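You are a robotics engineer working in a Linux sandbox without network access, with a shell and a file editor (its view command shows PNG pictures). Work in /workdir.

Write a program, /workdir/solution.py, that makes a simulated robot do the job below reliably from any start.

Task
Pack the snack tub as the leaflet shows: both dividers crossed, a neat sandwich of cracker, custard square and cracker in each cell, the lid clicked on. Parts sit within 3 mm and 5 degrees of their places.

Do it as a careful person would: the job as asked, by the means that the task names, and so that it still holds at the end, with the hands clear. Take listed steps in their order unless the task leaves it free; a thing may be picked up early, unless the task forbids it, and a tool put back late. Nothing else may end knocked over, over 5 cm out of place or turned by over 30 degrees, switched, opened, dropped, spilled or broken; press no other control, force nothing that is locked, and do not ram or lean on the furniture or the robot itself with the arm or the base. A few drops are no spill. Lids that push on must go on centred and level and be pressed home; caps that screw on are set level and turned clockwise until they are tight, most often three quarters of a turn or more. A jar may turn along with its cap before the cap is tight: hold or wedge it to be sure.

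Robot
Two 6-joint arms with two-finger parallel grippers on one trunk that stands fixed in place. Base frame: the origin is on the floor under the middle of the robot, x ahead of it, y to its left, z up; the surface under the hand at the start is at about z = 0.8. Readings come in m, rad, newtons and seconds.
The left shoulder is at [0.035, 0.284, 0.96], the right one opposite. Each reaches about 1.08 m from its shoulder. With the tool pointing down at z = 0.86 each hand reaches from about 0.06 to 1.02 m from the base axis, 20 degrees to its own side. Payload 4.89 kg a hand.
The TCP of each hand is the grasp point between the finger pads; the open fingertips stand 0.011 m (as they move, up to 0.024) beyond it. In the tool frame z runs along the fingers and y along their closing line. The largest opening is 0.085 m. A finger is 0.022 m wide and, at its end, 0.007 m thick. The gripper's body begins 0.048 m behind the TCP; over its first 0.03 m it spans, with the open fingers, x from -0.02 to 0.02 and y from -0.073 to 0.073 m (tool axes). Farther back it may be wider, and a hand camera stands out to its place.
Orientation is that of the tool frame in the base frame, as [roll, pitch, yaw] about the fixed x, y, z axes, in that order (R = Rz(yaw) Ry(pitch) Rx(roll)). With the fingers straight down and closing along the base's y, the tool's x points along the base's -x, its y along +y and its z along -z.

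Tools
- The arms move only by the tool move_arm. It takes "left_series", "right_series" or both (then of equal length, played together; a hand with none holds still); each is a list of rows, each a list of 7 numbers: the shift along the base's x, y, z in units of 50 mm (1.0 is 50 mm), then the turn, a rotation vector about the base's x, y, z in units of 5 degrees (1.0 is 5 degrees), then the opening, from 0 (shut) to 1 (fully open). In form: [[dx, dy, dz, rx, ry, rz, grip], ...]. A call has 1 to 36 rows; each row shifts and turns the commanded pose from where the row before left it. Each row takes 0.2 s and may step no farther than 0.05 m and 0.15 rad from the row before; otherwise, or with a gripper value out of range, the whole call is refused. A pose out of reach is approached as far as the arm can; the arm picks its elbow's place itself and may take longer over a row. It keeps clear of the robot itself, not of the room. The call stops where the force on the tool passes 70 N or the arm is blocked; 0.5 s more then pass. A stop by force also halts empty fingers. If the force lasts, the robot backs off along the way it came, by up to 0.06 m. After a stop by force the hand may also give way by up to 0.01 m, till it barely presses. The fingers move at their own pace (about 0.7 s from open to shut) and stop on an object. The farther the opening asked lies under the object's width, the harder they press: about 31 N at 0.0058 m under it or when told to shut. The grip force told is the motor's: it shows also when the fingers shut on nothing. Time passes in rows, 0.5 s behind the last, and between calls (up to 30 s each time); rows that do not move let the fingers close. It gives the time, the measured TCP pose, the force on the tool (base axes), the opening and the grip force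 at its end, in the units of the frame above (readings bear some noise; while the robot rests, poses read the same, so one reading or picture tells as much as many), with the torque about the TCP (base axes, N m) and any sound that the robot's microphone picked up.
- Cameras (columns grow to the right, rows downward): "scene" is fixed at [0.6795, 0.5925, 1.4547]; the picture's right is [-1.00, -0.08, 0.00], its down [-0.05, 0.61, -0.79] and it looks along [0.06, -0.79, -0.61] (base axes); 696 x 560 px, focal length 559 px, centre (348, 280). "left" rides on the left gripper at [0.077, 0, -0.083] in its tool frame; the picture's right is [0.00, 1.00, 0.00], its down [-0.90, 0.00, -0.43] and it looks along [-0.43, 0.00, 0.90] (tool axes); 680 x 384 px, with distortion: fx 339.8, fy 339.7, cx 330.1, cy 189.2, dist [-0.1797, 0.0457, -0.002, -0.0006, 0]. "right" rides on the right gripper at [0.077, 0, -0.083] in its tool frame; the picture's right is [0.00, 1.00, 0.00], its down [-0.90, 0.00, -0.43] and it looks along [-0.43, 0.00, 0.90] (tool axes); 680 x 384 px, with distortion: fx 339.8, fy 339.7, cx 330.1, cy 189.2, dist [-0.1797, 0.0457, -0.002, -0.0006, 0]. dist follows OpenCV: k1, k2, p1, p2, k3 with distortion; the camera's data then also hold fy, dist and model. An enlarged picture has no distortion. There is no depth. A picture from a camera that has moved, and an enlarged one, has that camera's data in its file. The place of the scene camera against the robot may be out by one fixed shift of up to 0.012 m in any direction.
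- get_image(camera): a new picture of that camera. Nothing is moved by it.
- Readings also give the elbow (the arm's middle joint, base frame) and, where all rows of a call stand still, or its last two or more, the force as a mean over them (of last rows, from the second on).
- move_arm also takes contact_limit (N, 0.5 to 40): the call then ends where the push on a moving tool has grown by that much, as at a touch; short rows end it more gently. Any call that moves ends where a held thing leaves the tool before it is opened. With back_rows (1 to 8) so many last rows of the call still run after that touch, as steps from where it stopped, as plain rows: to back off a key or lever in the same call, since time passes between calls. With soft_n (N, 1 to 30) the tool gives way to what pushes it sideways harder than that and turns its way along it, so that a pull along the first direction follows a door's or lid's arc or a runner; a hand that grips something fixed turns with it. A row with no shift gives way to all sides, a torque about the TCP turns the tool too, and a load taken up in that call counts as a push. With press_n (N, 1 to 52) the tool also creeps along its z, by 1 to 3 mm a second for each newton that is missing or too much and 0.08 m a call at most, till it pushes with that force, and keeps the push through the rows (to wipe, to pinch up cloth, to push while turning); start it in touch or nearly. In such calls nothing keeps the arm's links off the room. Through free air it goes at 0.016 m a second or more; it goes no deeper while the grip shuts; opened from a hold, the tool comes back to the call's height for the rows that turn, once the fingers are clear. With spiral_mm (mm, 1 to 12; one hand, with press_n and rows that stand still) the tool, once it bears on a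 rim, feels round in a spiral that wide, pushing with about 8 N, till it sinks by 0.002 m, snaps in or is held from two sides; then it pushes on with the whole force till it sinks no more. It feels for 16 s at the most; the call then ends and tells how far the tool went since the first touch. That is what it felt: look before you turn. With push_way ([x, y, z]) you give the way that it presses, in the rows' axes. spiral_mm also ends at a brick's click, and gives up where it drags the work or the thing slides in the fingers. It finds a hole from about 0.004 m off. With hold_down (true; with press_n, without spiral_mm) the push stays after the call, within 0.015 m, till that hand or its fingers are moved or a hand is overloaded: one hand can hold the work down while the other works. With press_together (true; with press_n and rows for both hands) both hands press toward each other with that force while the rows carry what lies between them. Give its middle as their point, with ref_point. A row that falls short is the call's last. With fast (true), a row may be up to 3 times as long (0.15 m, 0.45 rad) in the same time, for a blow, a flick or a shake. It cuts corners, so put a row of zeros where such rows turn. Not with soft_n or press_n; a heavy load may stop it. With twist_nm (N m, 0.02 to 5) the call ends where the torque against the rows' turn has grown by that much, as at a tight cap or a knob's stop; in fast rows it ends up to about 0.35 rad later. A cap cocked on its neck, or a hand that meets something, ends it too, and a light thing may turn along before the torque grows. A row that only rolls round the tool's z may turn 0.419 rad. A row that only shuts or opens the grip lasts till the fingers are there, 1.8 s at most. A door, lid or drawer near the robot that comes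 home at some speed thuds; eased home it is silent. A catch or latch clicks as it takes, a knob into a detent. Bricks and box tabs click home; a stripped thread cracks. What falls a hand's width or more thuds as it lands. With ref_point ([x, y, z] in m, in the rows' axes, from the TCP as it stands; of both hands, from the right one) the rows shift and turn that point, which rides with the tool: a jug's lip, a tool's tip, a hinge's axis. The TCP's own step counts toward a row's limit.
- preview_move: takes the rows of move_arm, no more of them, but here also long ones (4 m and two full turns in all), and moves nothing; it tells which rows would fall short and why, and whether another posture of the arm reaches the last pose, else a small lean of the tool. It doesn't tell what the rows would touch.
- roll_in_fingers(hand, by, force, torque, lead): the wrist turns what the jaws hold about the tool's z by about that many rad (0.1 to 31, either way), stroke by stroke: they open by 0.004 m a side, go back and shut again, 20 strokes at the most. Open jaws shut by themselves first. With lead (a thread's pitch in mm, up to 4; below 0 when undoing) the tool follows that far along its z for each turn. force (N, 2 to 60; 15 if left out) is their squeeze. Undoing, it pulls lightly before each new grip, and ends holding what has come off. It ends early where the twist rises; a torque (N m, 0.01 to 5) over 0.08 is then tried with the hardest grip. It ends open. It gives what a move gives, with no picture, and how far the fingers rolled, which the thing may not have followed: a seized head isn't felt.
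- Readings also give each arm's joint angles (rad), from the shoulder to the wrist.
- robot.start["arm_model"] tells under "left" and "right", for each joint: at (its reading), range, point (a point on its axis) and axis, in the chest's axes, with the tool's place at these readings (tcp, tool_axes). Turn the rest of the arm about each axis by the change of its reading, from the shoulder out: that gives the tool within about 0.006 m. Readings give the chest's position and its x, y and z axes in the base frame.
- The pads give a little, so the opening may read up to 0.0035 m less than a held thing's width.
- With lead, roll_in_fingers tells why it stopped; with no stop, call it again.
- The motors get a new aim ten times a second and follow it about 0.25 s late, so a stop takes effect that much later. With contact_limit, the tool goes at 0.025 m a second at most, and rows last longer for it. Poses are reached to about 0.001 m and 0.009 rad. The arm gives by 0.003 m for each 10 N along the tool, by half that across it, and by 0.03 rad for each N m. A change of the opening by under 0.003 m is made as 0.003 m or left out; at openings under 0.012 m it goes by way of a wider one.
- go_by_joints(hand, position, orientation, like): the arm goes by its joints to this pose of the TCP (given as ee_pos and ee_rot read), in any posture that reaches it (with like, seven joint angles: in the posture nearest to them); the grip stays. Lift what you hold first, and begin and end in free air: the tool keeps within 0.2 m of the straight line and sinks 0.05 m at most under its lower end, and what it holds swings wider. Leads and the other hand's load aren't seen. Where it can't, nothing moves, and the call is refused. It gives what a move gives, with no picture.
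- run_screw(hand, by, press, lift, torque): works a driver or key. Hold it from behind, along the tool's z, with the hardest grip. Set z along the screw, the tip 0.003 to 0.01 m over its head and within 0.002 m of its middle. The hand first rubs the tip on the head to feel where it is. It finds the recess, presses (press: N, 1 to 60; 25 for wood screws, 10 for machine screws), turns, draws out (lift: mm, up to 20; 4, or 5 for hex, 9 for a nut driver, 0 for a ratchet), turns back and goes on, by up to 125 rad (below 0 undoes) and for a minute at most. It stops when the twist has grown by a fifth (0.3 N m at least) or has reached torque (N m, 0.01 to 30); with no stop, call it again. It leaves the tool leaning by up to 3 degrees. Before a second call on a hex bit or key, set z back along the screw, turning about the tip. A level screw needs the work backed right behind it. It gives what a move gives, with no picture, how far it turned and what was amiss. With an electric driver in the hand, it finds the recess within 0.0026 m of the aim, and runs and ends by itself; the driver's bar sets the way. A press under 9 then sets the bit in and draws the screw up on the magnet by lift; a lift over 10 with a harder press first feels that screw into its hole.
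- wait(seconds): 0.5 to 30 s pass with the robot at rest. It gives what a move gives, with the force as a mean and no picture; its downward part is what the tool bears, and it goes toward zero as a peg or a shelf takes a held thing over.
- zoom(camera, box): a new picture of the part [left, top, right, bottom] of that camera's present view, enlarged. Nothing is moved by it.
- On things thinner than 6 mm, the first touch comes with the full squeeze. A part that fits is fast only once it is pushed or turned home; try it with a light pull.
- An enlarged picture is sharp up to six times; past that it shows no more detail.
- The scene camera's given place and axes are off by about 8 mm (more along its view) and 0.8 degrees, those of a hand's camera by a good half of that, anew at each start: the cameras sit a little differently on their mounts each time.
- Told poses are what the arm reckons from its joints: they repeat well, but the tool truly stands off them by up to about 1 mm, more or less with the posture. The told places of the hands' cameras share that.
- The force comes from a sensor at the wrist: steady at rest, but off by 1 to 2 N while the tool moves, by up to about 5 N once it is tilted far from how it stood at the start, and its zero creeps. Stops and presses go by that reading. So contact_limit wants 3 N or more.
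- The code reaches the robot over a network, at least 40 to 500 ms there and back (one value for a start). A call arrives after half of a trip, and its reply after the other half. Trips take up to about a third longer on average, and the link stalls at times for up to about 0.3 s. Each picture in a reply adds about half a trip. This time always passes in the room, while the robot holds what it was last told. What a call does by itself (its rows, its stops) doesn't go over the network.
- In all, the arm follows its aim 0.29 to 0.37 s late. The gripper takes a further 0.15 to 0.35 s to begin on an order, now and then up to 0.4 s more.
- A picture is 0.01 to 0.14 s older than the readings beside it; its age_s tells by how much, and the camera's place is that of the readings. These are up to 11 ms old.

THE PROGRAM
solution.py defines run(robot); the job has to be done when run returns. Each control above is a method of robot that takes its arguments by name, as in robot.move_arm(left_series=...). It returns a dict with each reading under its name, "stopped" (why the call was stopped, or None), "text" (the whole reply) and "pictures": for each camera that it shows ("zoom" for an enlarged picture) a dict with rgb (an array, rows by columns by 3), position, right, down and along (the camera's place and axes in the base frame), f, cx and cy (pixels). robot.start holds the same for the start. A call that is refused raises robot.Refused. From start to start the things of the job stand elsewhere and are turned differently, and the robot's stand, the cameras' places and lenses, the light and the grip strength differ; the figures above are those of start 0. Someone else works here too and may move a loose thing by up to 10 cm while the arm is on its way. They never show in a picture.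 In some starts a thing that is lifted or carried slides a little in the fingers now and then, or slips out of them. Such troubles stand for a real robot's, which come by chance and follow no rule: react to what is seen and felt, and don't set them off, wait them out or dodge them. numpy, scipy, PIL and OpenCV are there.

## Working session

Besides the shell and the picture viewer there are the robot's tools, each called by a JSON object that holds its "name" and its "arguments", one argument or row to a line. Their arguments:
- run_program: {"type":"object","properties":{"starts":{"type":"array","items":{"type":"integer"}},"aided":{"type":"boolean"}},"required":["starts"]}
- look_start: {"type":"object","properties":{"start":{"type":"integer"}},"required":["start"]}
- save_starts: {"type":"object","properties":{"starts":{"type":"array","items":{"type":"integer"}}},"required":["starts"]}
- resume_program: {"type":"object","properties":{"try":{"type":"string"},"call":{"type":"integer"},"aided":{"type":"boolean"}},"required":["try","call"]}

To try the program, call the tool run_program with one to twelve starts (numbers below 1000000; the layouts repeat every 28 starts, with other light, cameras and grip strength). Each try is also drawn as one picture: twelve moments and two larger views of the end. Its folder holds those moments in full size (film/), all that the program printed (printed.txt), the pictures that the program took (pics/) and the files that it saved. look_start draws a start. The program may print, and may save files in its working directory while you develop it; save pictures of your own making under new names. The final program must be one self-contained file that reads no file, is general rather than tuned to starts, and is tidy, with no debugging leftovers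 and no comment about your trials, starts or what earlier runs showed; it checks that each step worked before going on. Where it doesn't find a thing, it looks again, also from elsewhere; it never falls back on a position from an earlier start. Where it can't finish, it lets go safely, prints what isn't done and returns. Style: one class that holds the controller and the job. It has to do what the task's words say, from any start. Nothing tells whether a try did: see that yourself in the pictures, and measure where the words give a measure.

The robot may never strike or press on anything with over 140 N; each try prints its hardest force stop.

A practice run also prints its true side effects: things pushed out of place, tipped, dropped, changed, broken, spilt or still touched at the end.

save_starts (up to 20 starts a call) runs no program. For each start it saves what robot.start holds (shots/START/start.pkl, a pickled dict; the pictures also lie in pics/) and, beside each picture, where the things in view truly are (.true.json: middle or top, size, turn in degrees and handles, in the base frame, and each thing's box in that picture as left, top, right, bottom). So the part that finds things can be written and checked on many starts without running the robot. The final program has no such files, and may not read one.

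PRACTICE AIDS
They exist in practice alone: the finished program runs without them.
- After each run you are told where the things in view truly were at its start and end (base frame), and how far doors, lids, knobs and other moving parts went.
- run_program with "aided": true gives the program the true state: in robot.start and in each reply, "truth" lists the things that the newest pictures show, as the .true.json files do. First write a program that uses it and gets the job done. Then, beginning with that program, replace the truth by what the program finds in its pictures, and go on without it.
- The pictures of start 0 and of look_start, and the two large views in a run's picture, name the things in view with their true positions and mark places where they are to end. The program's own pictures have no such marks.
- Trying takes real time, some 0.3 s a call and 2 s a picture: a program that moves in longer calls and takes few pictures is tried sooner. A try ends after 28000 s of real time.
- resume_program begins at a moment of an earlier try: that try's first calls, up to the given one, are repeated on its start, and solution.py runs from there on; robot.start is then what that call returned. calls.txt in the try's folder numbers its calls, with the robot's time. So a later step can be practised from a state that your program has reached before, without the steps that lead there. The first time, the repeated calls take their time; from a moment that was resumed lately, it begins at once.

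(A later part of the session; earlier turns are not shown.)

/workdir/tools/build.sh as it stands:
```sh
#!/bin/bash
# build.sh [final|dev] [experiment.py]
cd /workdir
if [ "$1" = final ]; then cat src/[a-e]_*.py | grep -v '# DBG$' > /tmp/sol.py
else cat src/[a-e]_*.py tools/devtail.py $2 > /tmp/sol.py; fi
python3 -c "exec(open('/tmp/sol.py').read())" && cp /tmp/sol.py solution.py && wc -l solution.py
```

```bash
cd /workdir; sed -n 1,480p src/e_job.py
```

```text
# ---------------------------------------------------------------- the robot

PARTS = (TUB, LID, CRACKER, CUSTARD, LONG, SHORT, *FALLEN.values())
BENCH = (np.array([0.45, -0.80]), np.array([1.08, 0.45]))
PARKED = {"right": (0.46, -0.50, 1.08), "left": (0.46, 0.50, 1.08)}
OVERVIEW = {"right": [(0.62, -0.10, 0), (0.82, -0.12, 12), (0.82, -0.45, 12), (0.60, -0.45, 0)],
            "left": [(0.62, 0.15, 0), (0.82, 0.15, 12)]}
# Yaw, lean, distance and roll of each view, and how far aside it aims.
CALIBRATION_VIEWS = [(0, -25, 0.20, 0, 0), (0, -20, 0.24, 0, 0.12), (0, -20, 0.24, 0, -0.12), (0, 0, 0.24, 0, 0),
                     (80, -10, 0.22, 0, 0), (40, -15, 0.30, 15, 0), (0, 15, 0.30, 0, 0), (-40, -15, 0.30, -15, 0),
                     (-80, -10, 0.22, 0, 0)]
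STEEP_VIEWS = [(80, -15), (70, -8), (50, 0), (25, 0), (25, 10), (25, 20)]
SLANTED_VIEWS = [(100, 10), (80, 10), (60, 10), (40, 15)]
MEETING = pose_of([0.76, 0.0, 0.93], turn("ZY", [-45, 20]))
STEP_BACK = pose_of([0, 0, -0.06])
TRAVEL_Z = 0.885
STEEPEST_TOOL = 45.0
ATTEMPTS = 12
NUDGE_OPENING = 0.03
WRIST_SENSOR = 0.15
TOUCH_FORCE, TOUCH_TORQUE = 2.0, 0.07
NUDGES = [(reach * x, reach * y, reach * y) for reach in (0.001, 0.002, 0.003)
          for x, y in ((0, 1), (0, -1), (1, 0), (-1, 0), (1, 1), (-1, -1), (1, -1), (-1, 1))]


class SnackPacker:
    """The arms' controller and the packing job.

    All poses are kept as the hand cameras see them. A LookupError means that a thing is not
    where or as it was thought to be and is answered by looking again; a RuntimeError ends the job.
    """

    def __init__(self, robot):
        self.robot, self.reply = robot, robot.start
        self.hands = {name: SimpleNamespace(tool=self.told_pose(name), opening=MAX_OPENING, load=None,
                                            seat=None, rise=0.0, white=np.ones(3, np.float32))
                      for name in ARM_BASE}
        self.known = {kind.name: [] for kind in PARTS}
        self.fixtures = {}
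        self.tub_views = []
        self.packed = []
        self.failed_grasps = []
        self.farthest = np.inf
        self.stray = None
        self.clicked = False

    # ------------------------------------------------------------ moving

    def told_pose(self, hand):
        rotation = Rotation.from_euler("xyz", self.reply[hand + "_ee_rot"]).as_matrix()
        return pose_of(self.reply[hand + "_ee_pos"], rotation)

    def tool(self, hand):
        """Where the tool stands: as the last picture told it, and moved by the rows since."""
        return self.hands[hand].tool

    def play(self, hand, rows, **options):
        """Plays rows of shifts and turns; True if they ran to their end."""
        arm = self.hands[hand]
        for first in range(0, len(rows), 36):
            batch = np.array(rows[first:first + 36])
            series = np.column_stack([batch[:, :3] / 0.05, np.degrees(batch[:, 3:]) / 5,
                                      np.full(len(batch), arm.opening / MAX_OPENING)])
            self.reply = self.robot.move_arm(**{hand + "_series": series.tolist()}, **options)
            if self.reply["stopped"]:
                arm.tool = shifted(self.told_pose(hand), arm.rise * UP)
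                return False
            for row in batch:
                arm.tool = twisted(arm.tool, row)
        return True

    def glide(self, hand, *poses, step=0.04, **options):
        """Runs the tool along straight lines through the poses, in whole steps of the arm's
        resolution; True if it arrived."""
        rows, at = [], self.tool(hand)
        for goal in poses:
            start, twist = at, np.round(twist_between(at, goal) / RESOLUTION) * RESOLUTION
            count = max(np.linalg.norm(twist[:3]) / step, np.linalg.norm(twist[3:]) / min(0.13, 5 * step), 1)
            for share in np.linspace(0, 1, int(np.ceil(count)) + 1)[1:]:
                next_pose = drawn_in(hand, twisted(start, share * twist))
                rows.append(twist_between(at, next_pose))
                at = next_pose
        return self.play(hand, rows + [np.zeros(6)], **options)

    def move(self, hand, *poses, **options):
        if not self.glide(hand, *poses, **options):
            raise LookupError("the arm was stopped: " + str(self.reply["stopped"]))
        load = self.hands[hand].load
        if load and not self.holds(hand):
            raise LookupError(f"the {load.kind.name} slipped out of the fingers")

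    def holds(self, hand):
        """Whether the fingers press on something; pads that bounce are given time to settle."""
        for _ in range(3):
            if self.reply[hand + "_gripper_force"] > 0.7 and self.reply[hand + "_gripper_width"] > 0.001:
                return True
            self.reply = self.robot.wait(seconds=0.5)
        return False

    def travel(self, hand, goal, height=TRAVEL_Z, **options):
        """Goes up, over and down; wide turns are made nearer to the robot and never through its back."""
        start = self.tool(hand)
        if gap(start, goal) < 0.01 and abs(tool_yaw(goal) - tool_yaw(start)) < 10:
            return self.move(hand, goal, **options)
        way = [shifted(pose, UP * max(height - pose[2, 3], 0.0)) for pose in (start, goal)]
        swing = tool_yaw(goal) - tool_yaw(start)
        if abs(swing) > 100:
            way.insert(1, pose_of((way[0][:3, 3] + way[1][:3, 3]) / 2 - [0.05, 0, 0], turn("z", swing / 2) @ start[:3, :3]))
        return self.move(hand, *way, goal, **options)

    def set_opening(self, hand, opening):
        """Moves the fingers alone and gives the opening that they came to."""
        self.hands[hand].opening = opening
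        for _ in range(3):
            if self.play(hand, [np.zeros(6)]):
                break
        return self.reply[hand + "_gripper_width"]

    def lift_clear(self, hand, height=TRAVEL_Z, step=0.008):
        self.move(hand, shifted(self.tool(hand), max(height - self.tool(hand)[2, 3], 0.0) * UP), step=step)

    def park(self, hand):
        self.travel(hand, pose_of(PARKED[hand], tool_rotation(0)), 1.05)

    def take_turn(self, hand):
        """Clears the other arm out of this one's way."""
        other = HELPER if hand == PACKER else PACKER
        if np.linalg.norm(self.tool(other)[:3, 3] - PARKED[other]) > 0.02:
            self.park(other)

    # ------------------------------------------------------------ seeing

    def look(self, hand):
        """A new view from the hand. It also renews the pose of the tool and of what it holds."""
        arm = self.hands[hand]
        picture = self.robot.get_image(camera=hand)["pictures"][hand]
        view = make_view(picture, np.eye(4) if arm.seat is None else arm.seat, arm.rise)
        view.rgb /= arm.white
        view.screens = [(kind, tub @ place) for kind, place in self.packed[:2] for tub in self.known[TUB.name]]
        arm.tool = view.told @ inverse(CAMERA)
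        hide_fingers(view, arm.tool, self.reply[hand + "_gripper_width"], 16 if arm.seat is None else 5)
        if arm.load:
            self.measure_load(view, arm.tool, arm.load)
        return view

    def measure_load(self, view, tool, load):
        """Fits the held part: first as the pads must have set it, then as it may have slid in them."""
        kind, pose = load.kind, tool @ load.pose
        if kind.thin or kind is TUB:
            fit = fit_pose([view], kind, pose, freedom(y=0.002, yaw=0.02))
            pose = fit.pose if fit.support > 0.8 else pose
        elif kind is LID:
            fit = fit_pose([view], kind, pose, freedom(0.001, 0.003, pitch=0.03, yaw=0.02))
            slid = fit_pose([view], kind, pose, freedom(0.001, 0.01, 0.005, 0.1, 0.03, 0.02), (0, 0.008, 0.01))
            pose = slid.pose if slid.merit > fit.merit + 0.05 else fit.pose
        else:
            fit = fit_pose([view], on_any_ground(kind), pose, freedom(x=0.001))
            slid = max((fit_pose([view], on_any_ground(kind), shifted(pose, -sag * UP), freedom(z=0.002, pitch=0.04))
                        for sag in (0.0025, 0.0045, 0.007)), key=lambda fit: fit.merit)
            if slid.merit > fit.merit + 0.07 and (pose - slid.pose)[2, 3] > 0.0018:
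                print("   slid?", kind.name, ((inverse(pose) @ slid.pose)[:3, 3] * 1e3).round(1), round(slid.strength, 2))  # DBG
                pose = pose_of(slid.pose[:3, 3], pose[:3, :3])
            elif fit.strength > 0.2:
                pose = fit.pose
        load.pose = inverse(tool) @ pose
        hide_part(view, kind, pose)

    def look_round(self, hand, target, distance, slanted=False):
        """Two views of a point from opposite sides, as steep as the arm's reach allows, or three slanted ones."""
        heading = np.degrees(np.arctan2(*(target - ARM_BASE[hand])[1::-1]))
        if not self.hands[hand].load:
            self.hands[hand].opening = MAX_OPENING
        for swing, lean in SLANTED_VIEWS if slanted else STEEP_VIEWS:
            poses = [viewpoint(target, np.clip(heading + side * swing, -120, 120), lean, distance)
                     for side in (-1, 1) + (0,) * slanted]
            if all(gap(pose, drawn_in(hand, pose)) < 0.015 for pose in poses):
                break
        views = []
        for pose in sorted(poses, key=lambda pose: abs(tool_yaw(pose) - tool_yaw(self.tool(hand)))):
            self.travel(hand, pose)
            views.append(self.look(hand))
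        return views

    def scan(self, hand, count=None, yaw=0.0):
        self.take_turn(hand)
        self.hands[hand].opening = MAX_OPENING
        views = []
        for x, y, lean in OVERVIEW[hand][:count]:
            self.travel(hand, pose_of([x, y, 1.08], tool_rotation(yaw, lean)))
            views.append(self.look(hand))
        return views

    def calibrate(self, hand):
        """Finds the camera's white point and seat, and the table's height, from views of the crackers."""
        arm = self.hands[hand]
        for count, yaw in ((2, 0), (None, 30), (None, -30)):
            arm.white = np.ones(3, np.float32)
            views = self.scan(hand, count, yaw)
            arm.white = table_colour(views)
            for view in views:
                view.rgb /= arm.white
            crackers = [pose[:3, 3] for _, pose in propose(views, CRACKER, CRACKER.top, *BENCH, least=0.5)]
            if len(crackers) < 4:
                continue
            middle = np.mean(sorted(crackers, key=lambda spot: np.linalg.norm(spot - ARM_BASE[hand]))[:4], 0)
            middle[2] = CRACKER.top
            close = []
            for yaw, lean, distance, roll, aside in CALIBRATION_VIEWS:
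                self.travel(hand, viewpoint(middle + [0, aside, 0], yaw, lean, distance, roll))
                close.append(self.look(hand))
            solved = solve_seat(close + views, middle)
            heights = solved.points[abs(solved.points[:, 2] - CRACKER.top) < 0.006, 2] if solved else []
            if len(heights) > 15:
                arm.seat, arm.rise = solved.seat, CRACKER.top - np.median(heights)
                return
        raise RuntimeError(f"the {hand} camera could not be calibrated")

    def survey(self, attempt):
        """Looks over the whole bench, from another side at each attempt, and lists what lies on it."""
        for hand, arm in self.hands.items():
            if arm.seat is None:
                self.calibrate(hand)
        yaw = (0, 30, -30)[attempt % 3]
        views = self.scan(HELPER, yaw=yaw) + self.scan(PACKER, yaw=yaw)
        self.notice(views, TUB, *BENCH)
        for view in views:
            hide_part(view, TUB, self.tub, 4)
        self.known.update({kind.name: [] for kind in PARTS[1:]})
        for kind in (LID, CRACKER, CUSTARD):
            self.notice(views, kind, *BENCH)
        for kind in filter(self.count_left, (LONG, SHORT)):
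            stands = [at[:2, 3] for at in self.fixture(STAND) + self.known[LONG.name]]
            if not (stands and self.notice(views, kind, stands[0] - 0.1, stands[0] + 0.1) or self.notice(views, kind, *BENCH)):
                self.notice(views, FALLEN[kind.name], *BENCH)
        self.find_fixtures(views)
        if attempt < 2 and not self.packed and not self.fixture(RACK):
            raise LookupError("the rack is not in sight")
        self.farthest = min(self.farthest, max(pose[0, 3] for _, pose in self.obstacles(None, None)) + 0.11)

    def fixture(self, kind):
        return [pose for other, pose in self.fixtures.values() if other is kind]

    def find_fixtures(self, views):
        """The board by its colour; the rack and the stand by what they carry."""
        def box_round(kind, points):
            (x, y), size, yaw = cv2.minAreaRect(np.float32(points))
            self.fixtures[kind.name] = kind, flat_pose(x, y, TABLE_Z + kind.size[2] / 2, yaw + 90 * (size[1] > size[0]))

        grid = plane_grid(*BENCH, 0.002, BOARD.top)
        blue = (mosaic(views, [likeness(view, BOARD) for view in views], grid)[0] > 0.6).astype(np.uint8)
        blue = cv2.morphologyEx(blue, cv2.MORPH_OPEN, np.ones((3, 3)))
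        count, labels, stats, _ = cv2.connectedComponentsWithStats(cv2.dilate(blue, np.ones((15, 15))))
        if count > 1:
            largest = labels == 1 + stats[1:, cv2.CC_STAT_AREA].argmax()
            box_round(BOARD, grid[largest & (blue > 0)][:, :2])
        racked = [pose for pose in self.known[CRACKER.name] if abs(pose[2, 3] - CRACKER.top + 0.003) < 0.007]
        if len(racked) > 6 and not self.fixture(RACK):
            box_round(RACK, np.concatenate([footprint(CRACKER, pose) for pose in racked]))
        dividers = [footprint(kind, pose) for kind in (LONG, SHORT) for pose in self.known[kind.name]]
        if dividers and not self.fixture(STAND):
            box_round(STAND, np.concatenate(dividers))

    def packed_poses(self, kind):
        return [self.tub @ place for other, place in self.packed if other is kind]

    def count_left(self, kind):
        return kind.count - len(self.packed_poses(kind))

    def notice(self, views, kind, low, high):
        """Renews the list of loose parts of one kind from what the views show of an area."""
        def is_packed(pose):
            return any(gap(pose, at) < 0.015 and pose[2, 3] < at[2, 3] + 0.0025 for at in self.packed_poses(kind))

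        def should_show(pose):
            inside = (pose[:2, 3] > low + 0.01).all() and (pose[:2, 3] < high - 0.01).all()
            return inside and any(in_sight(view, kind, pose) > 0.9 for view in views)

        left = self.count_left(kind)
        last = self.tub if kind is TUB and self.known[TUB.name] else None
        found = [pose for pose in detect(views, kind, low, high, last)
                 if pose[0, 3] < self.farthest and (kind.period > 90.0 or not is_packed(pose))][:left]
        unseen = [pose for pose in self.known[kind.name]
                  if (kind is TUB or not should_show(pose)) and all(gap(pose, other) > 0.04 for other in found)]
        if found and last is not None:
            found = [min(turns_of(found[0], 180), key=lambda pose: abs(wrap(yaw_of(pose) - yaw_of(last))))]
        self.known[kind.name] = (found + unseen)[:left]
        return found

    def locate(self, hand, kind, guess):
        """Measures the part nearest to a guessed pose from close views; looks farther if need be."""
        near = 0.19 if kind.size[0] < 0.1 else 0.24
        for distance in (near, near, 0.33, near):
            target = guess[:3, 3]
            views = self.look_round(hand, target, distance)
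            if kind.thin:
                for view in views:
                    hide_part(view, TUB, self.tub, 4)
            found = self.notice(views, kind, target[:2] - 0.13, target[:2] + 0.13)
            pose = min(found, key=lambda pose: gap(pose, guess), default=None)
            there = pose is not None and gap(pose, guess) < 0.03
            if kind is not TUB and not kind.thin and not (there and fit_pose(views, kind, pose, freedom()).support > 0.85):
                views += self.look_round(hand, target, near + 0.05, slanted=True)
                fallen = self.find_fallen(views, kind, guess, pose if there else None)
                if fallen is not None:
                    return fallen, views
            if there and distance == near:
                if kind is TUB:
                    self.tub_views = views
                return pose, views
            guess = guess if pose is None else pose
        raise LookupError(f"no {kind.name} is where one was seen")

    def find_fallen(self, views, kind, guess, doubtful):
        """The pose of a part that lies aslant near the guess, if it fits better than a doubtful one."""
        others = [pose for pose in self.known[kind.name] if pose is not doubtful and pose is not guess]
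        solids = self.solids(kind, guess)
        alike = [(kind, pose) for pose in others] + [(other, at) for other, at in solids if kind.plate and other.name in FALLEN]
        alike += [(other, self.tub @ place) for other, place in self.packed[2:][-len(CELLS):] if other is kind]
        fit = search_fallen(views, kind, guess[:3, 3], solids, alike)
        print("  fallen?", kind.name, fit and (fit.pose[:3, 3].round(4), round(tilt_of(fit.pose)), round(fit.support, 2)))  # DBG
        least = max(0.0 if doubtful is None else fit_loose(views, kind, doubtful).support, 0.75 if kind.plate else 0.6)
        if not fit or fit.support < least or fit.pose[0, 3] > self.farthest:
            return None
        self.known[kind.name] = ([fit.pose] + others)[:self.count_left(kind)]
        return fit.pose

    @property
    def tub(self):
        if not self.known[TUB.name]:
            raise LookupError("the tub is not in sight")
        return self.known[TUB.name][0]

    def track_tub(self, hand, view):
        """Checks the tub in a view and finds it anew if it was moved. True if it stayed."""
        fit = fit_pose([view], TUB, self.tub, freedom(0.001, 0.001, yaw=0.01))
        if fit.support > 0.6 and gap(fit.pose, self.tub) < 0.0015:
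            self.known[TUB.name] = [fit_pose(self.tub_views + [view], TUB, self.tub, LEVEL).pose]
            return True
        self.locate(hand, TUB, self.tub)
        return False

    def obstacles(self, kind, pose):
        """All that stands on the table, except the part at that pose."""
        loose = [(other, at) for other in PARTS for at in self.known[other.name] if other is not kind or gap(at, pose) > 0.01]
        return loose + list(self.fixtures.values())

    def solids(self, kind, pose):
        """The table and the boxes that make up the obstacles near a part."""
        boxes = [(piece, at @ place) for other, at in self.obstacles(kind, pose)
                 for piece, place in PIECES.get(other.name, [(other, np.eye(4))])]
        boxes += [(other, self.tub @ place) for other, place in self.packed]
        return [TABLE] + [(other, at) for other, at in boxes if gap(at, pose) < 0.15 + other.size[0] / 2 + kind.size[0] / 2]

    # ------------------------------------------------------------ handling

    def choose_grasp(self, hand, kind, pose, goal, rough=False):
        """The best grasp that reaches both the part and its goal, with the part's turn for it."""
        solids = self.solids(kind, pose)
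        beside = standing_beside(kind, pose, solids)
        least, choice = np.inf, None
        for hold in sorted(grasps(kind, rough), key=lambda hold: hold.cost):
            if hold.cost > least:
                break
            ends = [end @ hold.tool for end in turns_of(goal, 180) if reaches(hand, self.hover(kind, end) @ hold.tool)]
            if not ends or rough and min(clearance(end, hold.ready, self.solids(kind, goal)) for end in ends) < -0.001:
                continue
            for start in turns_of(pose, kind.period):
                tool = start @ hold.tool
                if not reaches(hand, shifted(tool, 0.012 * UP)) or tilt_of(tool) > STEEPEST_TOOL:
                    continue
                if min(clearance(tool, opening, solids) for opening in (hold.ready, hold.width)) < -0.0005:
                    continue
                cost = hold.cost + min(abs(tool_yaw(end) - tool_yaw(tool)) for end in ends) / 200
                cost += 600 * max(0.005 - clearance(tool, hold.ready, beside), 0.0) + max(tilt_of(tool) - 20, 0) / 10
                cost += 2 * sum((abs(twist_between(tool, failed)) < [0.004] * 3 + [0.12] * 3).all() for failed in self.failed_grasps)
                if kind.thin:
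                    cost += 0.6 * (tool[:2, 0] @ (self.tub - pose)[:2, 3] < 0)
                if cost < least:
                    least, choice = cost, (start, hold)
        return choice

    def hover(self, kind, goal):
        """Where a part waits over its goal: clear of the rim if that goal is in the tub."""
        if kind is not TUB and flat_gap(kind, goal, TUB, self.tub) < 0:
            return over_rim(kind, goal)
        return shifted(goal, 0.008 * UP)

    def grip(self, hand, kind, hold):
        """Closes on a part. Soft food is closed on from near by, and no harder than it takes to hold it."""
        for squeeze in hold.squeezes:
            if kind is CUSTARD:
                self.set_opening(hand, squeeze + 0.0032)
            forces = []
            for _ in range(3):
                width = self.set_opening(hand, squeeze)
                forces.append(self.reply[hand + "_gripper_force"])
            if np.mean(forces[1:]) > 1.4:
                break
        if abs(width - hold.width + 0.001) > 0.004 or not self.holds(hand):
            raise LookupError(f"the fingers closed to {width * 1000:.0f} mm on the {kind.name}")

    def pick(self, hand, kind, views, pose, hold):
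        """Takes a measured part, checking on the way down that it is still there."""
        arm = self.hands[hand]
        arm.opening = hold.ready
        self.failed_grasps.append(pose @ hold.tool)
        self.stray = self.stray if kind is TUB else pose
        for height in (0.035, 0.006 + kind.size[2] / 2 if kind.period == 90.0 else 0.020):
            tool = pose @ hold.tool @ pose_of([0, 0, -height])
            if height > 0.03:
                self.travel(hand, tool, max(TRAVEL_Z, top_of(kind, pose) + 0.045))
            else:
                self.move(hand, tool, step=0.005, contact_limit=4)
            view = self.look(hand)
            if fit_pose([view], kind, pose, freedom(0.003, 0.003, yaw=0.03)).support < 0.55:
                raise LookupError(f"the {kind.name} has moved")
            views = views + [view]
            pose = (fit_pose(views, kind, pose, LEVEL) if kind.thin or kind is TUB else fit_loose(views, kind, pose)).pose
        tool = pose @ hold.tool
        self.move(hand, tool @ pose_of([0, 0, -height]))
        if not self.glide(hand, tool, step=0.003, contact_limit=5) and (inverse(self.tool(hand)) @ tool)[2, 3] > 0.0035:
            raise LookupError(f"the fingers met something on their way to the {kind.name}")
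        if kind.plate:
            self.sink(hand, 0.006)
        self.grip(hand, kind, hold)
        centred = inverse(hold.tool)
        centred[[0, 2], 3] = (inverse(self.tool(hand)) @ pose)[[0, 2], 3]
        arm.load = SimpleNamespace(kind=kind, pose=centred, hold=hold, origin=pose)
        if kind is not TUB:
            self.known[kind.name] = [other for other in self.known[kind.name] if gap(other, pose) > 0.02]
        self.move(hand, shifted(self.tool(hand), (0.006 if kind is TUB else 0.014) * UP), step=0.005)
        self.failed_grasps.pop()
        self.look(hand)

    def tool_for(self, hand, goal):
        """The tool pose that sets the held part at the goal, or at its half turn if that is handier."""
        load, yaw = self.hands[hand].load, tool_yaw(self.tool(hand))
        tools = [end @ inverse(load.pose) for end in turns_of(goal, 180)]
        rise = self.hover(load.kind, goal)[:3, 3] - goal[:3, 3]

        def cost(tool):
            excess = max(span(hand, tool[:3, 3] + rise, tool[:3, :3]) - LONGEST_SPAN, 0.0)
            return abs(tool_yaw(tool) - yaw) + 1e5 * excess + 1e4 * (abs(tool_yaw(tool)) > WIDEST_YAW + 5)

        return min(tools, key=cost)

    def carry(self, hand, goal):
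        """Brings the held part over its goal, no higher than what is in its way asks."""
        load = self.hands[hand].load
        kind = load.kind
        end = shifted(self.tool_for(hand, goal), (self.hover(kind, goal) - goal)[:3, 3])
        legs = [shifted(end, shift) for shift in way_in(kind, self.tool(hand) @ load.pose, goal, self.tub)]
        for leg in legs + [end]:
            tool = self.tool(hand)
            start, swing = tool @ load.pose, tool_yaw(leg) - tool_yaw(tool)
            way = [flat_pose(*(start + share * (leg @ load.pose - start))[:3, 3], yaw_of(start) + share * swing)
                   for share in np.linspace(0, 1, 12)]
            tops = [top_of(other, at) for other, at in self.obstacles(kind, start)
                    if any(flat_gap(kind, pose, other, at) < (0.004 if kind is TUB else 0.03) for pose in way)]
            margin = 0.006 if kind is TUB else 0.021 if kind.thin else 0.012
            height = max(tops + [TABLE_Z]) + margin + tool[2, 3] - underside(kind, start)
            if leg is not end or kind.thin:
                leg = shifted(leg, (max(height, tool[2, 3]) - leg[2, 3]) * UP)
            self.travel(hand, leg, height, step=0.025)

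    def line_up(self, hand, place):
        """Holds the part over its place in the tub till a view shows the two in line."""
        load = self.hands[hand].load
        for attempt in range(8):
            view = self.look(hand)
            if not self.track_tub(hand, view):
                self.carry(hand, self.tub @ place)
                continue
            if load.kind.thin:
                load.pose = load.pose @ pose_of([end_offset(view, load.kind, self.tool(hand) @ load.pose), 0, 0])
            goal = self.tub @ place
            tool = shifted(self.tool_for(hand, goal), (self.hover(load.kind, goal) - goal)[:3, 3])
            miss = abs(twist_between(self.tool(hand), tool) / RESOLUTION)
```

```bash
cd /workdir; sed -n 481,969p src/e_job.py
```

```text
            if np.delete(miss, 2).max() < 0.6 + 0.1 * attempt and miss[2] < 2:
                return
            self.move(hand, tool, step=0.005)
        raise LookupError(f"the {load.kind.name} doesn't come into line with the tub")

    def height_over(self, hand, goal):
        return (self.tool(hand) @ self.hands[hand].load.pose - goal)[2, 3]

    def feel(self, hand, depth=0.0):
        """Goes down that far and rests; gives the upward force and the pitching torque at the wrist."""
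        if not self.play(hand, [np.array([0, 0, -depth, 0, 0, 0])] + [np.zeros(6)] * 4):
            raise LookupError("the arm was stopped: " + str(self.reply["stopped"]))
        axes = self.tool(hand)[:3, :3]
        force, torque = self.reply[hand + "_wrist_force"] @ axes, self.reply[hand + "_torque"] @ axes
        return np.array([self.reply[hand + "_mean force"][2], torque[1] + WRIST_SENSOR * force[0]])

    def sink(self, hand, depth, force_limit=TOUCH_FORCE, torque_limit=np.inf):
        """Feels its way down by millimetres, that far at most. Once the held part comes to bear,
        it stops and gives the rise in force and torque; else it gives None."""
        free = [self.feel(hand), self.feel(hand)]
        for _ in range(round(depth / RESOLUTION[2])):
            for down in (RESOLUTION[2], 0.0):
                felt = self.feel(hand, down)
                force, torque = felt - np.median(free, 0)
                if force < force_limit and abs(torque) < torque_limit:
                    free.append(felt)
                    break
            else:
                return force, torque
        return None

    def work_in(self, hand, goal, low_enough):
        """Lowers the held part toward its goal; True if it got low enough. Where it catches, it is
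        lifted a little and set over. The torque tells which end of a divider has caught."""
        load = self.hands[hand].load
        half, thin = load.kind.size[0] / 2, load.kind.thin
        goal = self.tool_for(hand, goal) @ load.pose
        aim, misses, nudges = np.zeros(3), {1: [], -1: []}, iter(np.diff([(0, 0, 0)] + NUDGES, axis=0))
        for _ in NUDGES:
            depth = self.height_over(hand, goal) - low_enough + (0.002 if thin else 0.009)
            bearing = self.sink(hand, depth, torque_limit=TOUCH_TORQUE if thin else np.inf)
            height = self.height_over(hand, goal)
            if bearing is None or height < low_enough:
                return True
            force, torque = bearing
            ends = (1, -1) if abs(torque) < 0.03 * force else (-1,) if torque > 0 else (1,)
            print("  caught at", round(height, 4), round(force, 1), round(torque, 3), (aim * 1e3).round(1))  # DBG
            if thin and abs(height - RIB_HEIGHT) < 0.004:
                for end in ends:
                    misses[end].append(apply(inverse(goal) @ self.tool(hand) @ load.pose, [end * half, 0, 0])[1])
                    aim[end] = next_offset(misses[end])
            elif thin and height > RIB_HEIGHT and len(ends) == 1:
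                aim[0] -= 0.0005 * ends[0]
            else:
                aim += next(nudges)
            aside = flat_pose(aim[0], (aim[1] + aim[-1]) / 2, height + 0.003, np.degrees((aim[1] - aim[-1]) / (2 * half)))
            lifted = shifted(self.tool(hand), 0.003 * UP)
            self.move(hand, lifted, lifted, goal @ aside @ inverse(load.pose), step=0.001)
        return False

    def let_go(self, hand, opening):
        """Opens the fingers, and notes where the part that they held was last."""
        arm = self.hands[hand]
        if arm.load and arm.load.kind is not TUB:
            x, y, z = (self.tool(hand) @ arm.load.pose)[:3, 3]
            self.stray = flat_pose(x, y, min(z, TABLE_Z + 0.02), 0)
        arm.load = None
        self.set_opening(hand, opening)

    def release(self, hand):
        """Lets go and lifts the fingers straight out."""
        arm = self.hands[hand]
        self.let_go(hand, arm.load.hold.release)
        tool = self.tool(hand)
        self.move(hand, shifted(tool, 0.012 * UP), step=0.004)
        self.move(hand, shifted(tool, max(TRAVEL_Z - tool[2, 3], 0.03) * UP), step=0.012)

    def set_down(self, hand, goal):
        """Puts the held part on the table, the rack or the stand."""
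        kind = self.hands[hand].load.kind
        self.carry(hand, goal)
        self.look(hand)
        if kind.thin:
            self.work_in(hand, goal, 0.004)
        self.glide(hand, self.tool_for(hand, goal), step=0.002, contact_limit=4)
        self.release(hand)
        self.known[kind.name] = [goal] + self.known[kind.name][:kind.count - 1]

    def hand_over(self, giver, taker, kind, pose, hold):
        """One hand takes a part from the other, which then backs off."""
        arm = self.hands[taker]
        arm.opening = hold.ready + 0.01
        self.move(taker, pose @ hold.tool @ STEP_BACK)
        self.move(taker, pose @ hold.tool, step=0.005, contact_limit=5)
        self.grip(taker, kind, hold)
        given, self.hands[giver].load = self.hands[giver].load, None
        arm.load = SimpleNamespace(kind=kind, pose=inverse(hold.tool), hold=hold, origin=given.origin)
        self.set_opening(giver, given.hold.ready)
        self.move(giver, self.tool(giver) @ STEP_BACK, step=0.005)

    def stand_up(self, kind, side):
        """The helper takes a divider that the packer holds by its edges, turns it upright and hands it back."""
        load = self.hands[PACKER].load
        load.origin = flat_pose(*load.origin[:2, 3], underside(load.kind, load.origin) + kind.size[2] / 2, yaw_of(load.origin))
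        lying = shifted(self.tool_for(PACKER, MEETING), 0.008 * UP) @ load.pose
        flat = max(turns_of(lying @ side, 180), key=lambda pose: pose[0, 0])
        end = grasp([0.02 - kind.size[0] / 2, 0, 0], 0, 90, kind.size[1], 0.022, (0.0,), 0.022)
        waiting = MEETING @ end.tool @ STEP_BACK
        try:
            self.move(HELPER, waiting, flat @ end.tool @ STEP_BACK)
            self.carry(PACKER, MEETING)
            self.hand_over(PACKER, HELPER, kind, flat, end)
            self.move(HELPER, MEETING @ end.tool, step=0.015)
            self.hand_over(HELPER, PACKER, kind, MEETING, next(grasps(kind)))
        finally:
            self.let_go(HELPER, end.ready)
            self.move(HELPER, waiting, pose_of(PARKED[HELPER], tool_rotation(0)))

    def press_on(self, hand, kind, pose, start):
        """Brings the half-open fingers down to where a push or a drag of a part starts."""
        self.hands[hand].opening = NUDGE_OPENING
        self.failed_grasps, self.stray = [], pose
        self.travel(hand, shifted(start, (TRAVEL_Z + 0.01 - start[2, 3]) * UP))
        self.move(hand, start, step=0.004, contact_limit=4)

    def drag_clear(self, kind, pose):
        """Drags a fallen divider to where the fingers have room beside it."""
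        twist = way_out(kind, pose, self.solids(kind, pose))
        tools = [pose_of([*pose[:2, 3], top_of(kind, pose) + 0.004], tool_rotation(yaw_of(pose) + yaw, lean))
                 @ pose_of([0, 0, -tip_length(NUDGE_OPENING)]) for lean in LEANS for yaw in (90, -90)]
        self.press_on(PACKER, kind, pose, max(tools, key=lambda tool: reaches(PACKER, shifted(tool, 0.04 * UP))))
        print("Drag clear", (twist[:2] * 1e3).round(), round(np.degrees(twist[5])))  # DBG
        self.drag(PACKER, twist, 2 * (top_of(kind, pose) - pose[2, 3]) + 0.004)
        self.lift_clear(PACKER)

    def drag(self, hand, twist, depth):
        """Keeps the fingertips pressed lightly on a part, that far down at most, and takes it along."""
        count = int(np.ceil(np.max(abs(twist) / RESOLUTION / [1, 1, 1, 1, 1, 3])))
        free, lowest = self.feel(hand)[0], self.tool(hand)[2, 3] - depth
        for _ in range(count + 1):
            while self.feel(hand)[0] - free < TOUCH_FORCE and self.tool(hand)[2, 3] > lowest:
                self.feel(hand, RESOLUTION[2])
            self.play(hand, [twist / count])
        self.feel(hand)

    def nudge(self, hand, kind, pose):
        """Brings food that lies askew in the tub to the middle of its cell: by its high edge if
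        it leans and the fingers get behind that, else by its top. Gives what was dragged along under it."""
        leans = tilt_of(pose) > 10
        downhill = pose[:3, 2] * [1, 1, 0] / np.sin(np.radians(tilt_of(pose))) if leans else np.zeros(3)
        cell = min((self.tub @ place for _, place in STEPS[2:6]), key=lambda at: gap(at, shifted(pose, 0.02 * downhill)))
        shift, swing = (cell - pose)[:3, 3] * [1, 1, 0], wrap(yaw_of(cell) - yaw_of(pose), kind.period)
        tools = [end @ hold.tool for hold in grasps(kind) for end in turns_of(cell, 180)]
        tool = next((tool for tool in tools if reaches(hand, shifted(tool, 0.04 * UP))), tools[0])
        tool = pose_of([*pose[:2, 3], top_of(kind, pose) + 0.004], turn("z", -swing) @ tool[:3, :3])
        tool = tool @ pose_of([0, 0, -tip_length(NUDGE_OPENING)])
        path = [shifted(tool, -0.0075 * UP - back * downhill) for back in np.arange(0.08, 0, -0.001)]
        behind = next((at for at in path if clearance(at, NUDGE_OPENING, [(kind, pose)]) < 0.004), tool)
        pushes = leans and clearance(behind, NUDGE_OPENING, self.solids(kind, pose)) > 0
        start = behind if pushes else tool
        self.press_on(hand, kind, pose, start)
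        print("Nudge", kind.name, pushes, (shift * 1e3).round(1), round(swing), round(tilt_of(pose)))  # DBG
        if pushes:
            self.glide(hand, shifted(start, (max(shift @ downhill, 0.0) + 0.007) * downhill), step=0.002, contact_limit=4)
        else:
            self.drag(hand, np.array([*shift, 0, 0, np.radians(swing)]), 2 * (top_of(kind, pose) - pose[2, 3]) + 0.003)
        self.lift_clear(hand)
        return [(other, place) for other, place in self.packed[2:] if gap(self.tub @ place, cell) < 0.01 and not pushes]

    # ------------------------------------------------------------ the job

    def better_spot(self, tub):
        """A free spot, and a grasp to get the tub there, where the arm reaches its cells with less effort."""
        staying = packing_effort(PACKER, tub, np.zeros((1, 3)))[0]
        if self.packed and np.isfinite(staying):
            return None
        obstacles = self.obstacles(TUB, tub)
        ground = cv2.convexHull(np.float32(np.concatenate([footprint(kind, pose) for kind, pose in obstacles + [(TUB, tub)]])))
        shifts = plane_grid((-0.2, -0.2), (0.2, 0.2), 0.005, 0.0).reshape(-1, 3)
        spots = []
        for angle in range(-90, 90, 5):
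            turned = tub @ flat_pose(0, 0, 0, angle)
            costs = packing_effort(PACKER, turned, shifts) + 0.7 + 8 * np.linalg.norm(shifts, axis=1) + abs(angle) / 150
            spots += [(cost, turned, shift) for cost, shift in zip(costs, shifts) if np.isfinite(cost)]
        for cost, turned, shift in sorted(spots, key=lambda spot: spot[0]):
            if cost > staying:
                return None
            goal = shifted(turned, shift)
            if all(cv2.pointPolygonTest(ground, tuple(corner), True) > -0.01 for corner in footprint(TUB, goal)) \
                    and all(flat_gap(TUB, goal, kind, pose) > (0.016 if kind is CUSTARD else 0.008)
                            for kind, pose in obstacles if gap(goal, pose) < 0.13 + kind.size[0]):
                choice = self.choose_grasp(PACKER, TUB, tub, goal)
                if choice:
                    return goal, choice
        if not np.isfinite(staying):
            raise LookupError("the tub can't be brought within reach")
        return None

    def make_tub_reachable(self):
        """Shifts and turns the tub, if need be, so that the arm gets to all its cells."""
        tub, views = self.locate(PACKER, TUB, self.tub)
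        spot = self.better_spot(tub)
        if spot:
            goal, choice = spot
            self.pick(PACKER, TUB, views, *choice)
            self.set_down(PACKER, goal)
            self.locate(PACKER, TUB, goal)
        if not self.packed:
            # The far cells come first, so that nothing is carried over a finished layer.
            self.known[TUB.name] = [max(turns_of(self.tub, 180), key=lambda pose: pose[0, 1])]

    def move_to_rack(self, hand, kind, views, pose):
        """Lays a part that can't go straight to its place on the rack, in the packing arm's reach.
        False if this hand has no way to."""
        others = [(other, at) for other, at in self.obstacles(kind, pose) if other is not RACK]
        height = (RACK.size[2] + kind.size[2]) / 2
        if kind is LID:
            spots = [flat_pose(along, 0, height, 0) for along in (-0.045, 0.045, 0.0)]
        else:
            spots = [flat_pose(x, y, height, 90) for x in SLAT_PLACES[:3] for y in (0.035, -0.035)]
        goals = [max(turns_of(rack, 180), key=lambda at: at[1, 0]) @ spot for rack in self.fixture(RACK) for spot in spots]
        for goal in goals:
            if gap(goal, pose) > 0.01 and all(flat_gap(kind, goal, other, at) > 0.004 for other, at in others):
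                choice = self.choose_grasp(hand, kind, pose, goal, rough=True)
                if choice:
                    self.pick(hand, kind, views, *choice)
                    self.set_down(hand, goal)
                    return True
        return False

    def is_in_tub(self, kind, pose):
        return kind.period == 90.0 and distance_to(TUB, self.tub, pose[:3, 3]) < 0.005

    def next_guess(self, kind):
        """Where to look for the next part: one that lies in the tub or was lost on the way goes
        first, then the one nearest to the tub."""
        stray, self.stray = self.stray, None
        for pose in self.known[kind.name]:
            if self.is_in_tub(kind, pose):
                return pose
        if stray is not None:
            for pose in self.known[kind.name]:
                if gap(stray, pose) < 0.02:
                    return pose
            with suppress(LookupError):
                hand = hands_by_distance(stray)[0]
                self.take_turn(hand)
                return self.locate(hand, kind, stray)[0]
        guesses = self.known[kind.name] or [shifted(stand, (self.tub - stand)[:3, 3] / 2) for stand in self.fixture(STAND) if kind.plate]
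        if not guesses:
            raise LookupError(f"no {kind.name} is in sight")
        return min(guesses, key=lambda pose: flat_gap(kind, pose, TUB, self.tub))

    def sort_out(self, hand, kind, pose):
        """Nudges food in the tub. If that shifts a stack, the food is taken off and the stack is set right."""
        for _ in range(4):
            stack = self.nudge(hand, kind, pose)
            if not stack:
                return
            pose, views = self.locate(hand, kind, pose)
            if self.move_to_rack(hand, kind, views, pose):
                break
        else:
            raise RuntimeError(f"a {kind.name} is stuck in the tub")
        under, place = stack[-1]
        for _ in range(4):
            tub, views = self.locate(hand, TUB, self.tub)
            pose = fit_loose(views, under, tub @ place, 0.015, 8).pose
            print("Stack", under.name, ((inverse(tub @ place) @ pose)[:3, 3] * 1e3).round(1))  # DBG
            if is_at(under, pose, tub @ place, 0.6):
                break
            self.nudge(hand, under, pose)
        self.stray = None

    def wants_nudge(self, kind, pose, place):
        """Whether food in the tub lies on the floor of its own cell, or has already eluded the fingers."""
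        at_home = gap(pose, self.tub @ place) < 0.025 and len(self.packed) < 6
        on_floor = underside(kind, pose) < TABLE_Z + TUB_FLOOR + 0.003
        return at_home and on_floor or sum(gap(pose, failed) < 0.03 for failed in self.failed_grasps) > 1

    def is_in_stand(self, kind, place):
        """Whether a close look finds the divider in its stand, ready to be taken."""
        self.take_turn(PACKER)
        for guess in self.known[kind.name] or [shifted(stand, 0.014 * UP) for stand in self.fixture(STAND)]:
            with suppress(LookupError):
                pose = self.locate(PACKER, kind, guess)[0]
                if any(self.choose_grasp(hand, kind, pose, self.tub @ place) for hand in ARM_BASE):
                    return True
        self.known[kind.name] = []
        return False

    def fetch_fallen(self, kind, place):
        """Takes up a divider that has fallen: by its faces if it still stands, else by its edges."""
        fallen = FALLEN[kind.name]
        self.take_turn(PACKER)
        for _ in range(4):
            pose, views = self.locate(PACKER, fallen, self.next_guess(fallen))
            self.known[fallen.name] = []
            top = slot_side(views, fallen, pose) * (1 if kind is LONG else -1)
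            standing = pose @ pose_of([0, 0, 0], turn("x", -90 * top))
            print("Fallen", pose[:3, 3].round(4), round(yaw_of(pose)), round(tilt_of(pose)), top, [(t["centre"], t["yaw"], t["tilt"]) for t in self.reply.get("truth") or [] if t["name"] == kind.name])  # DBG
            choice = standing[2, 2] > 0.7 and self.choose_grasp(PACKER, kind, standing, self.tub @ place)
            if choice:
                return self.pick(PACKER, kind, views, *choice)
            choice = self.choose_grasp(PACKER, fallen, pose, MEETING, rough=True)
            if choice:
                self.pick(PACKER, fallen, views, *choice)
                return self.stand_up(kind, inverse(choice[0]) @ standing)
            self.drag_clear(fallen, pose)
        raise LookupError(f"the fingers can't get at the {fallen.name}")

    def fetch(self, kind, place):
        """Takes a part of this kind with a hand that can bring it to its place, and names that hand.
        Food that lies askew in the tub may be nudged instead; then no hand is named."""
        if kind.thin and not self.is_in_stand(kind, place):
            self.fetch_fallen(kind, place)
            return PACKER
        for _ in range(3):
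            guess = self.next_guess(kind)
            able = [hand for hand in ARM_BASE if self.choose_grasp(hand, kind, guess, self.tub @ place)]
            for hand in able + [hand for hand in hands_by_distance(guess) if hand not in able]:
                self.take_turn(hand)
                if hand == HELPER and hand in able:
                    self.locate(hand, TUB, self.tub)
                guess, views = self.locate(hand, kind, guess)
                choice = (hand == PACKER or hand in able) and self.choose_grasp(hand, kind, guess, self.tub @ place)
                in_tub = self.is_in_tub(kind, guess)
                if in_tub and self.wants_nudge(kind, guess, place):
                    return self.sort_out(hand, kind, guess)
                if choice:
                    self.pick(hand, kind, views, *choice)
                    return hand
                if not kind.thin and self.move_to_rack(hand, kind, views, guess):
                    break
                if in_tub:
                    return self.sort_out(hand, kind, guess)
            else:
                break
        raise LookupError(f"the fingers can't get at the {kind.name}")

    def gauge_divider(self, hand, goal):
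        """Touches the rim with each end in turn, which shows how the divider hangs in the fingers."""
        load = self.hands[hand].load
        ends = np.array([[way * (load.kind.size[0] / 2 - 0.010), 0, -load.kind.size[2] / 2] for way in (1, -1)])
        level = shifted(self.tool_for(hand, goal), (self.hover(load.kind, goal) - goal)[:3, 3])
        sags, lift = [], 0.016
        for end in ends:
            tool = shifted(level, (level @ load.pose)[:3, 0] * np.sign(end[0]) * 0.012 + lift * UP)
            self.move(hand, shifted(self.tool(hand), (tool - self.tool(hand))[2, 3] * UP), tool, step=0.01)
            if not self.sink(hand, lift + 0.022, 2 * TOUCH_FORCE, TOUCH_TORQUE):
                raise LookupError(f"the {load.kind.name} doesn't meet the rim")
            sags.append(apply(self.tool(hand) @ load.pose, end)[2] - RIM_Z + 0.0003)
            lift = abs(sags[0]) + 0.002
        print("   sags", np.round(sags, 4))  # DBG
        self.move(hand, shifted(self.tool(hand), (max(sags) - sags[1] + 0.006) * UP), step=0.01)
        pitch = np.degrees((sags[0] - sags[1]) / (2 * ends[0, 0])) * (np.ptp(sags) > 0.002)
        load.pose = load.pose @ pose_of([0, 0, -np.mean(sags)], turn("y", pitch))

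    def insert_divider(self, hand, kind, place):
        """Works the divider into its grooves and pushes it down to the floor."""
        self.carry(hand, self.tub @ place)
        self.gauge_divider(hand, self.tub @ place)
        self.line_up(hand, place)
        goal = self.tub @ place
        if not self.work_in(hand, goal, RIB_HEIGHT - 0.006 if kind is LONG else 0.010):
            raise LookupError(f"the {kind.name} doesn't find its grooves")
        self.sink(hand, self.height_over(hand, goal) + 0.002, 6.0)
        print("  pushed", self.height_over(hand, goal))  # DBG
        if self.height_over(hand, goal) > 0.003:
            raise LookupError(f"the {kind.name} doesn't go down")
        self.release(hand)

    def lay_food(self, hand, kind, place):
        """Lowers the part to its place, but no deeper than the fingers' links clear the rim."""
        self.carry(hand, self.tub @ place)
        self.line_up(hand, place)
        goal = self.tub @ place
        links = apply(self.tool_for(hand, goal), [[x, 0, tip_length(kind.size[1]) - FINGER_DEPTH] for x in (-0.01, 0.01)])
        end = max(RIM_Z - links[:, 2].min(), 0.0)
        self.move(hand, shifted(self.tool(hand), (0.009 - self.height_over(hand, goal)) * UP), step=0.002, contact_limit=4)
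        self.sink(hand, self.height_over(hand, goal) - end)
        print("   touch", round(self.height_over(hand, goal), 4))  # DBG
        if self.height_over(hand, goal) > max(end + 0.002, 0.004):
            self.stray = goal
            raise LookupError(f"something lies in the {kind.name}'s place")
        self.release(hand)

    def close_lid(self, hand, kind, place):
        """Nests the lid on the rim, presses it home and tries it with a light pull."""
        goal = self.tub @ place
        self.carry(hand, goal)
        for _ in range(2):
            self.look(hand)
            self.move(hand, shifted(self.tool_for(hand, goal), 0.015 * UP), step=0.005)
        bare = self.feel(hand)[0]
        if not self.work_in(hand, goal, 0.005) or self.height_over(hand, goal) < -0.002:
            raise LookupError("the lid doesn't nest on the tub")
        nested = self.tool(hand)
        for _ in range(20):
            force = self.feel(hand, 0.002)[0] - bare
            if "snap" in str(self.reply.get("heard")) or force > 45:
                break
        print("   pressed", force, self.reply.get("heard"))  # DBG
        self.move(hand, shifted(nested, 0.002 * UP), step=0.003)
        weight = bare - self.feel(hand)[0]
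        print("   weight", weight)  # DBG
        self.move(hand, shifted(nested, -0.002 * UP), step=0.001)
        if weight < 1.0:
            raise LookupError("the lid hasn't clicked on")
        self.clicked = True
        self.release(hand)

    def sits_right(self, kind, place):
        """Looks into the tub: True if the part is at its place. Else any that lies there is listed as loose."""
        self.take_turn(PACKER)
        if kind is LID:
            if not self.clicked:
                return False
            off = inverse(self.tub @ place) @ self.locate(PACKER, LID, self.tub @ place)[0]
            print("Lid off", (off[:3, 3] * 1e3).round(1), round(tilt_of(off), 1))  # DBG
            return abs(off[2, 3]) < 0.004 and tilt_of(off) < 2
        tub, views = self.locate(PACKER, TUB, self.tub)
        goal = tub @ place
        if kind.thin:
            fit = fit_pose(views, kind, goal, freedom(y=0.005, z=0.003, pitch=0.03, yaw=0.05))
            found = [fit.pose] if fit.support > 0.6 else []
        else:
            found = self.notice(views, kind, tub[:2, 3] - 0.12, tub[:2, 3] + 0.12)
        for pose in found:
            if gap(pose, goal) < 0.02: print(kind.name, place[:2, 3], "off", ((inverse(goal) @ pose)[:3, 3] * 1e3).round(1), round(wrap(yaw_of(inverse(goal) @ pose), kind.period), 1), round(tilt_of(pose), 1))  # DBG
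            if is_at(kind, pose, goal):
                self.stray = None
                self.known[kind.name] = [other for other in self.known[kind.name] if other is not pose]
                return True
        return False

    def empty_hands(self):
        """Puts back what a hand still holds and lifts both hands clear."""
        for hand, arm in self.hands.items():
            if arm.load and self.holds(hand):
                self.lift_clear(hand, TRAVEL_Z + 0.015, 0.004)
                self.set_down(hand, arm.load.origin)
            else:
                self.let_go(hand, min(self.reply[hand + "_gripper_width"] + 0.004 * self.holds(hand), MAX_OPENING))
                self.lift_clear(hand)

    def pack(self, kind, place):
        """One step of the leaflet, tried again till the part is seen to sit right."""
        put = self.insert_divider if kind.thin else self.close_lid if kind is LID else self.lay_food
        for attempt in range(ATTEMPTS):
            try:
                if attempt or not self.packed:
                    self.empty_hands()
                    self.survey(attempt)
                    self.make_tub_reachable()
                if attempt and self.sits_right(kind, place):
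                    return
                hand = self.fetch(kind, place)
                if hand:
                    put(hand, kind, place)
                if self.sits_right(kind, place):
                    return
                print(f"Looking again: the {kind.name} doesn't sit right.")
            except LookupError as trouble:
                print(f"Looking again: {trouble}.")
        raise RuntimeError(f"the {kind.name} could not be put in its place")

    def give_up(self, reason):
        """Lets go safely and tells what is left to do."""
        for step in (self.empty_hands, self.empty_hands, lambda: self.park(PACKER)):
            with suppress(LookupError, self.robot.Refused):
                step()
        left = ", ".join(kind.name for kind, _ in STEPS[len(self.packed):])
        print(f"Stopped: {reason}. Not packed: {left or 'nothing'}.")

    def run(self):
        try:
            for kind, place in STEPS:
                self.pack(kind, place)
                self.packed.append((kind, place))
            self.park(PACKER)
        except (RuntimeError, LookupError, self.robot.Refused) as reason:
            self.give_up(reason)
        else:
            print("The tub is packed and its lid is on.")


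def run(robot):
    SnackPacker(robot).run()
```

```bash
cd /workdir/tools; ./build.sh final; awk 'length>120 {print FILENAME": "FNR": "length}' ../solution.py | wc -l; awk 'length>125 {print FNR": "$0}' ../solution.py; python3 -m pyflakes ../solution.py 2>&1 | head
```

```text
1859 solution.py
31
543:             proposals = [(score, pose) for score, pose in proposals if score > better or distance_to(kind, pose, rival[:3, 3]) > 0.005]
615:         return (evidence[tuple(cells.T)].swapaxes(0, 1) * np.maximum(areas @ axes @ sights.transpose(0, 2, 1), 0)).sum((1, 2))
660:                 contrasts[side] += np.linalg.norm(np.median(strip - np.median(strip, 1, keepdims=True), 0), axis=1)[12:-12].max()
779:                 yield grasp([-0.030 if kind is LONG else -0.020, 0, 0.001], 0, lean, kind.size[1], ready, (0.0,), 0.016, cost)
791:                 for along in (0.0,) + ((0.015, 0.03, 0.045, half[0] - 0.011) if kind.plate else (0.01, -0.01, 0.02, -0.02)) * rough:
1138:             if not (stands and self.notice(views, kind, stands[0] - 0.1, stands[0] + 0.1) or self.notice(views, kind, *BENCH)):
1222:         alike = [(kind, pose) for pose in others] + [(other, at) for other, at in solids if kind.plate and other.name in FALLEN]
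1248:         loose = [(other, at) for other in PARTS for at in self.known[other.name] if other is not kind or gap(at, pose) > 0.01]
1279:                 cost += 2 * sum((abs(twist_between(tool, failed)) < [0.004] * 3 + [0.12] * 3).all() for failed in self.failed_grasps)
1485:         load.origin = flat_pose(*load.origin[:2, 3], underside(load.kind, load.origin) + kind.size[2] / 2, yaw_of(load.origin))
1557:         ground = cv2.convexHull(np.float32(np.concatenate([footprint(kind, pose) for kind, pose in obstacles + [(TUB, tub)]])))
1628:         guesses = self.known[kind.name] or [shifted(stand, (self.tub - stand)[:3, 3] / 2) for stand in self.fixture(STAND) if kind.plate]
python3.13: No module named pyflakes
```

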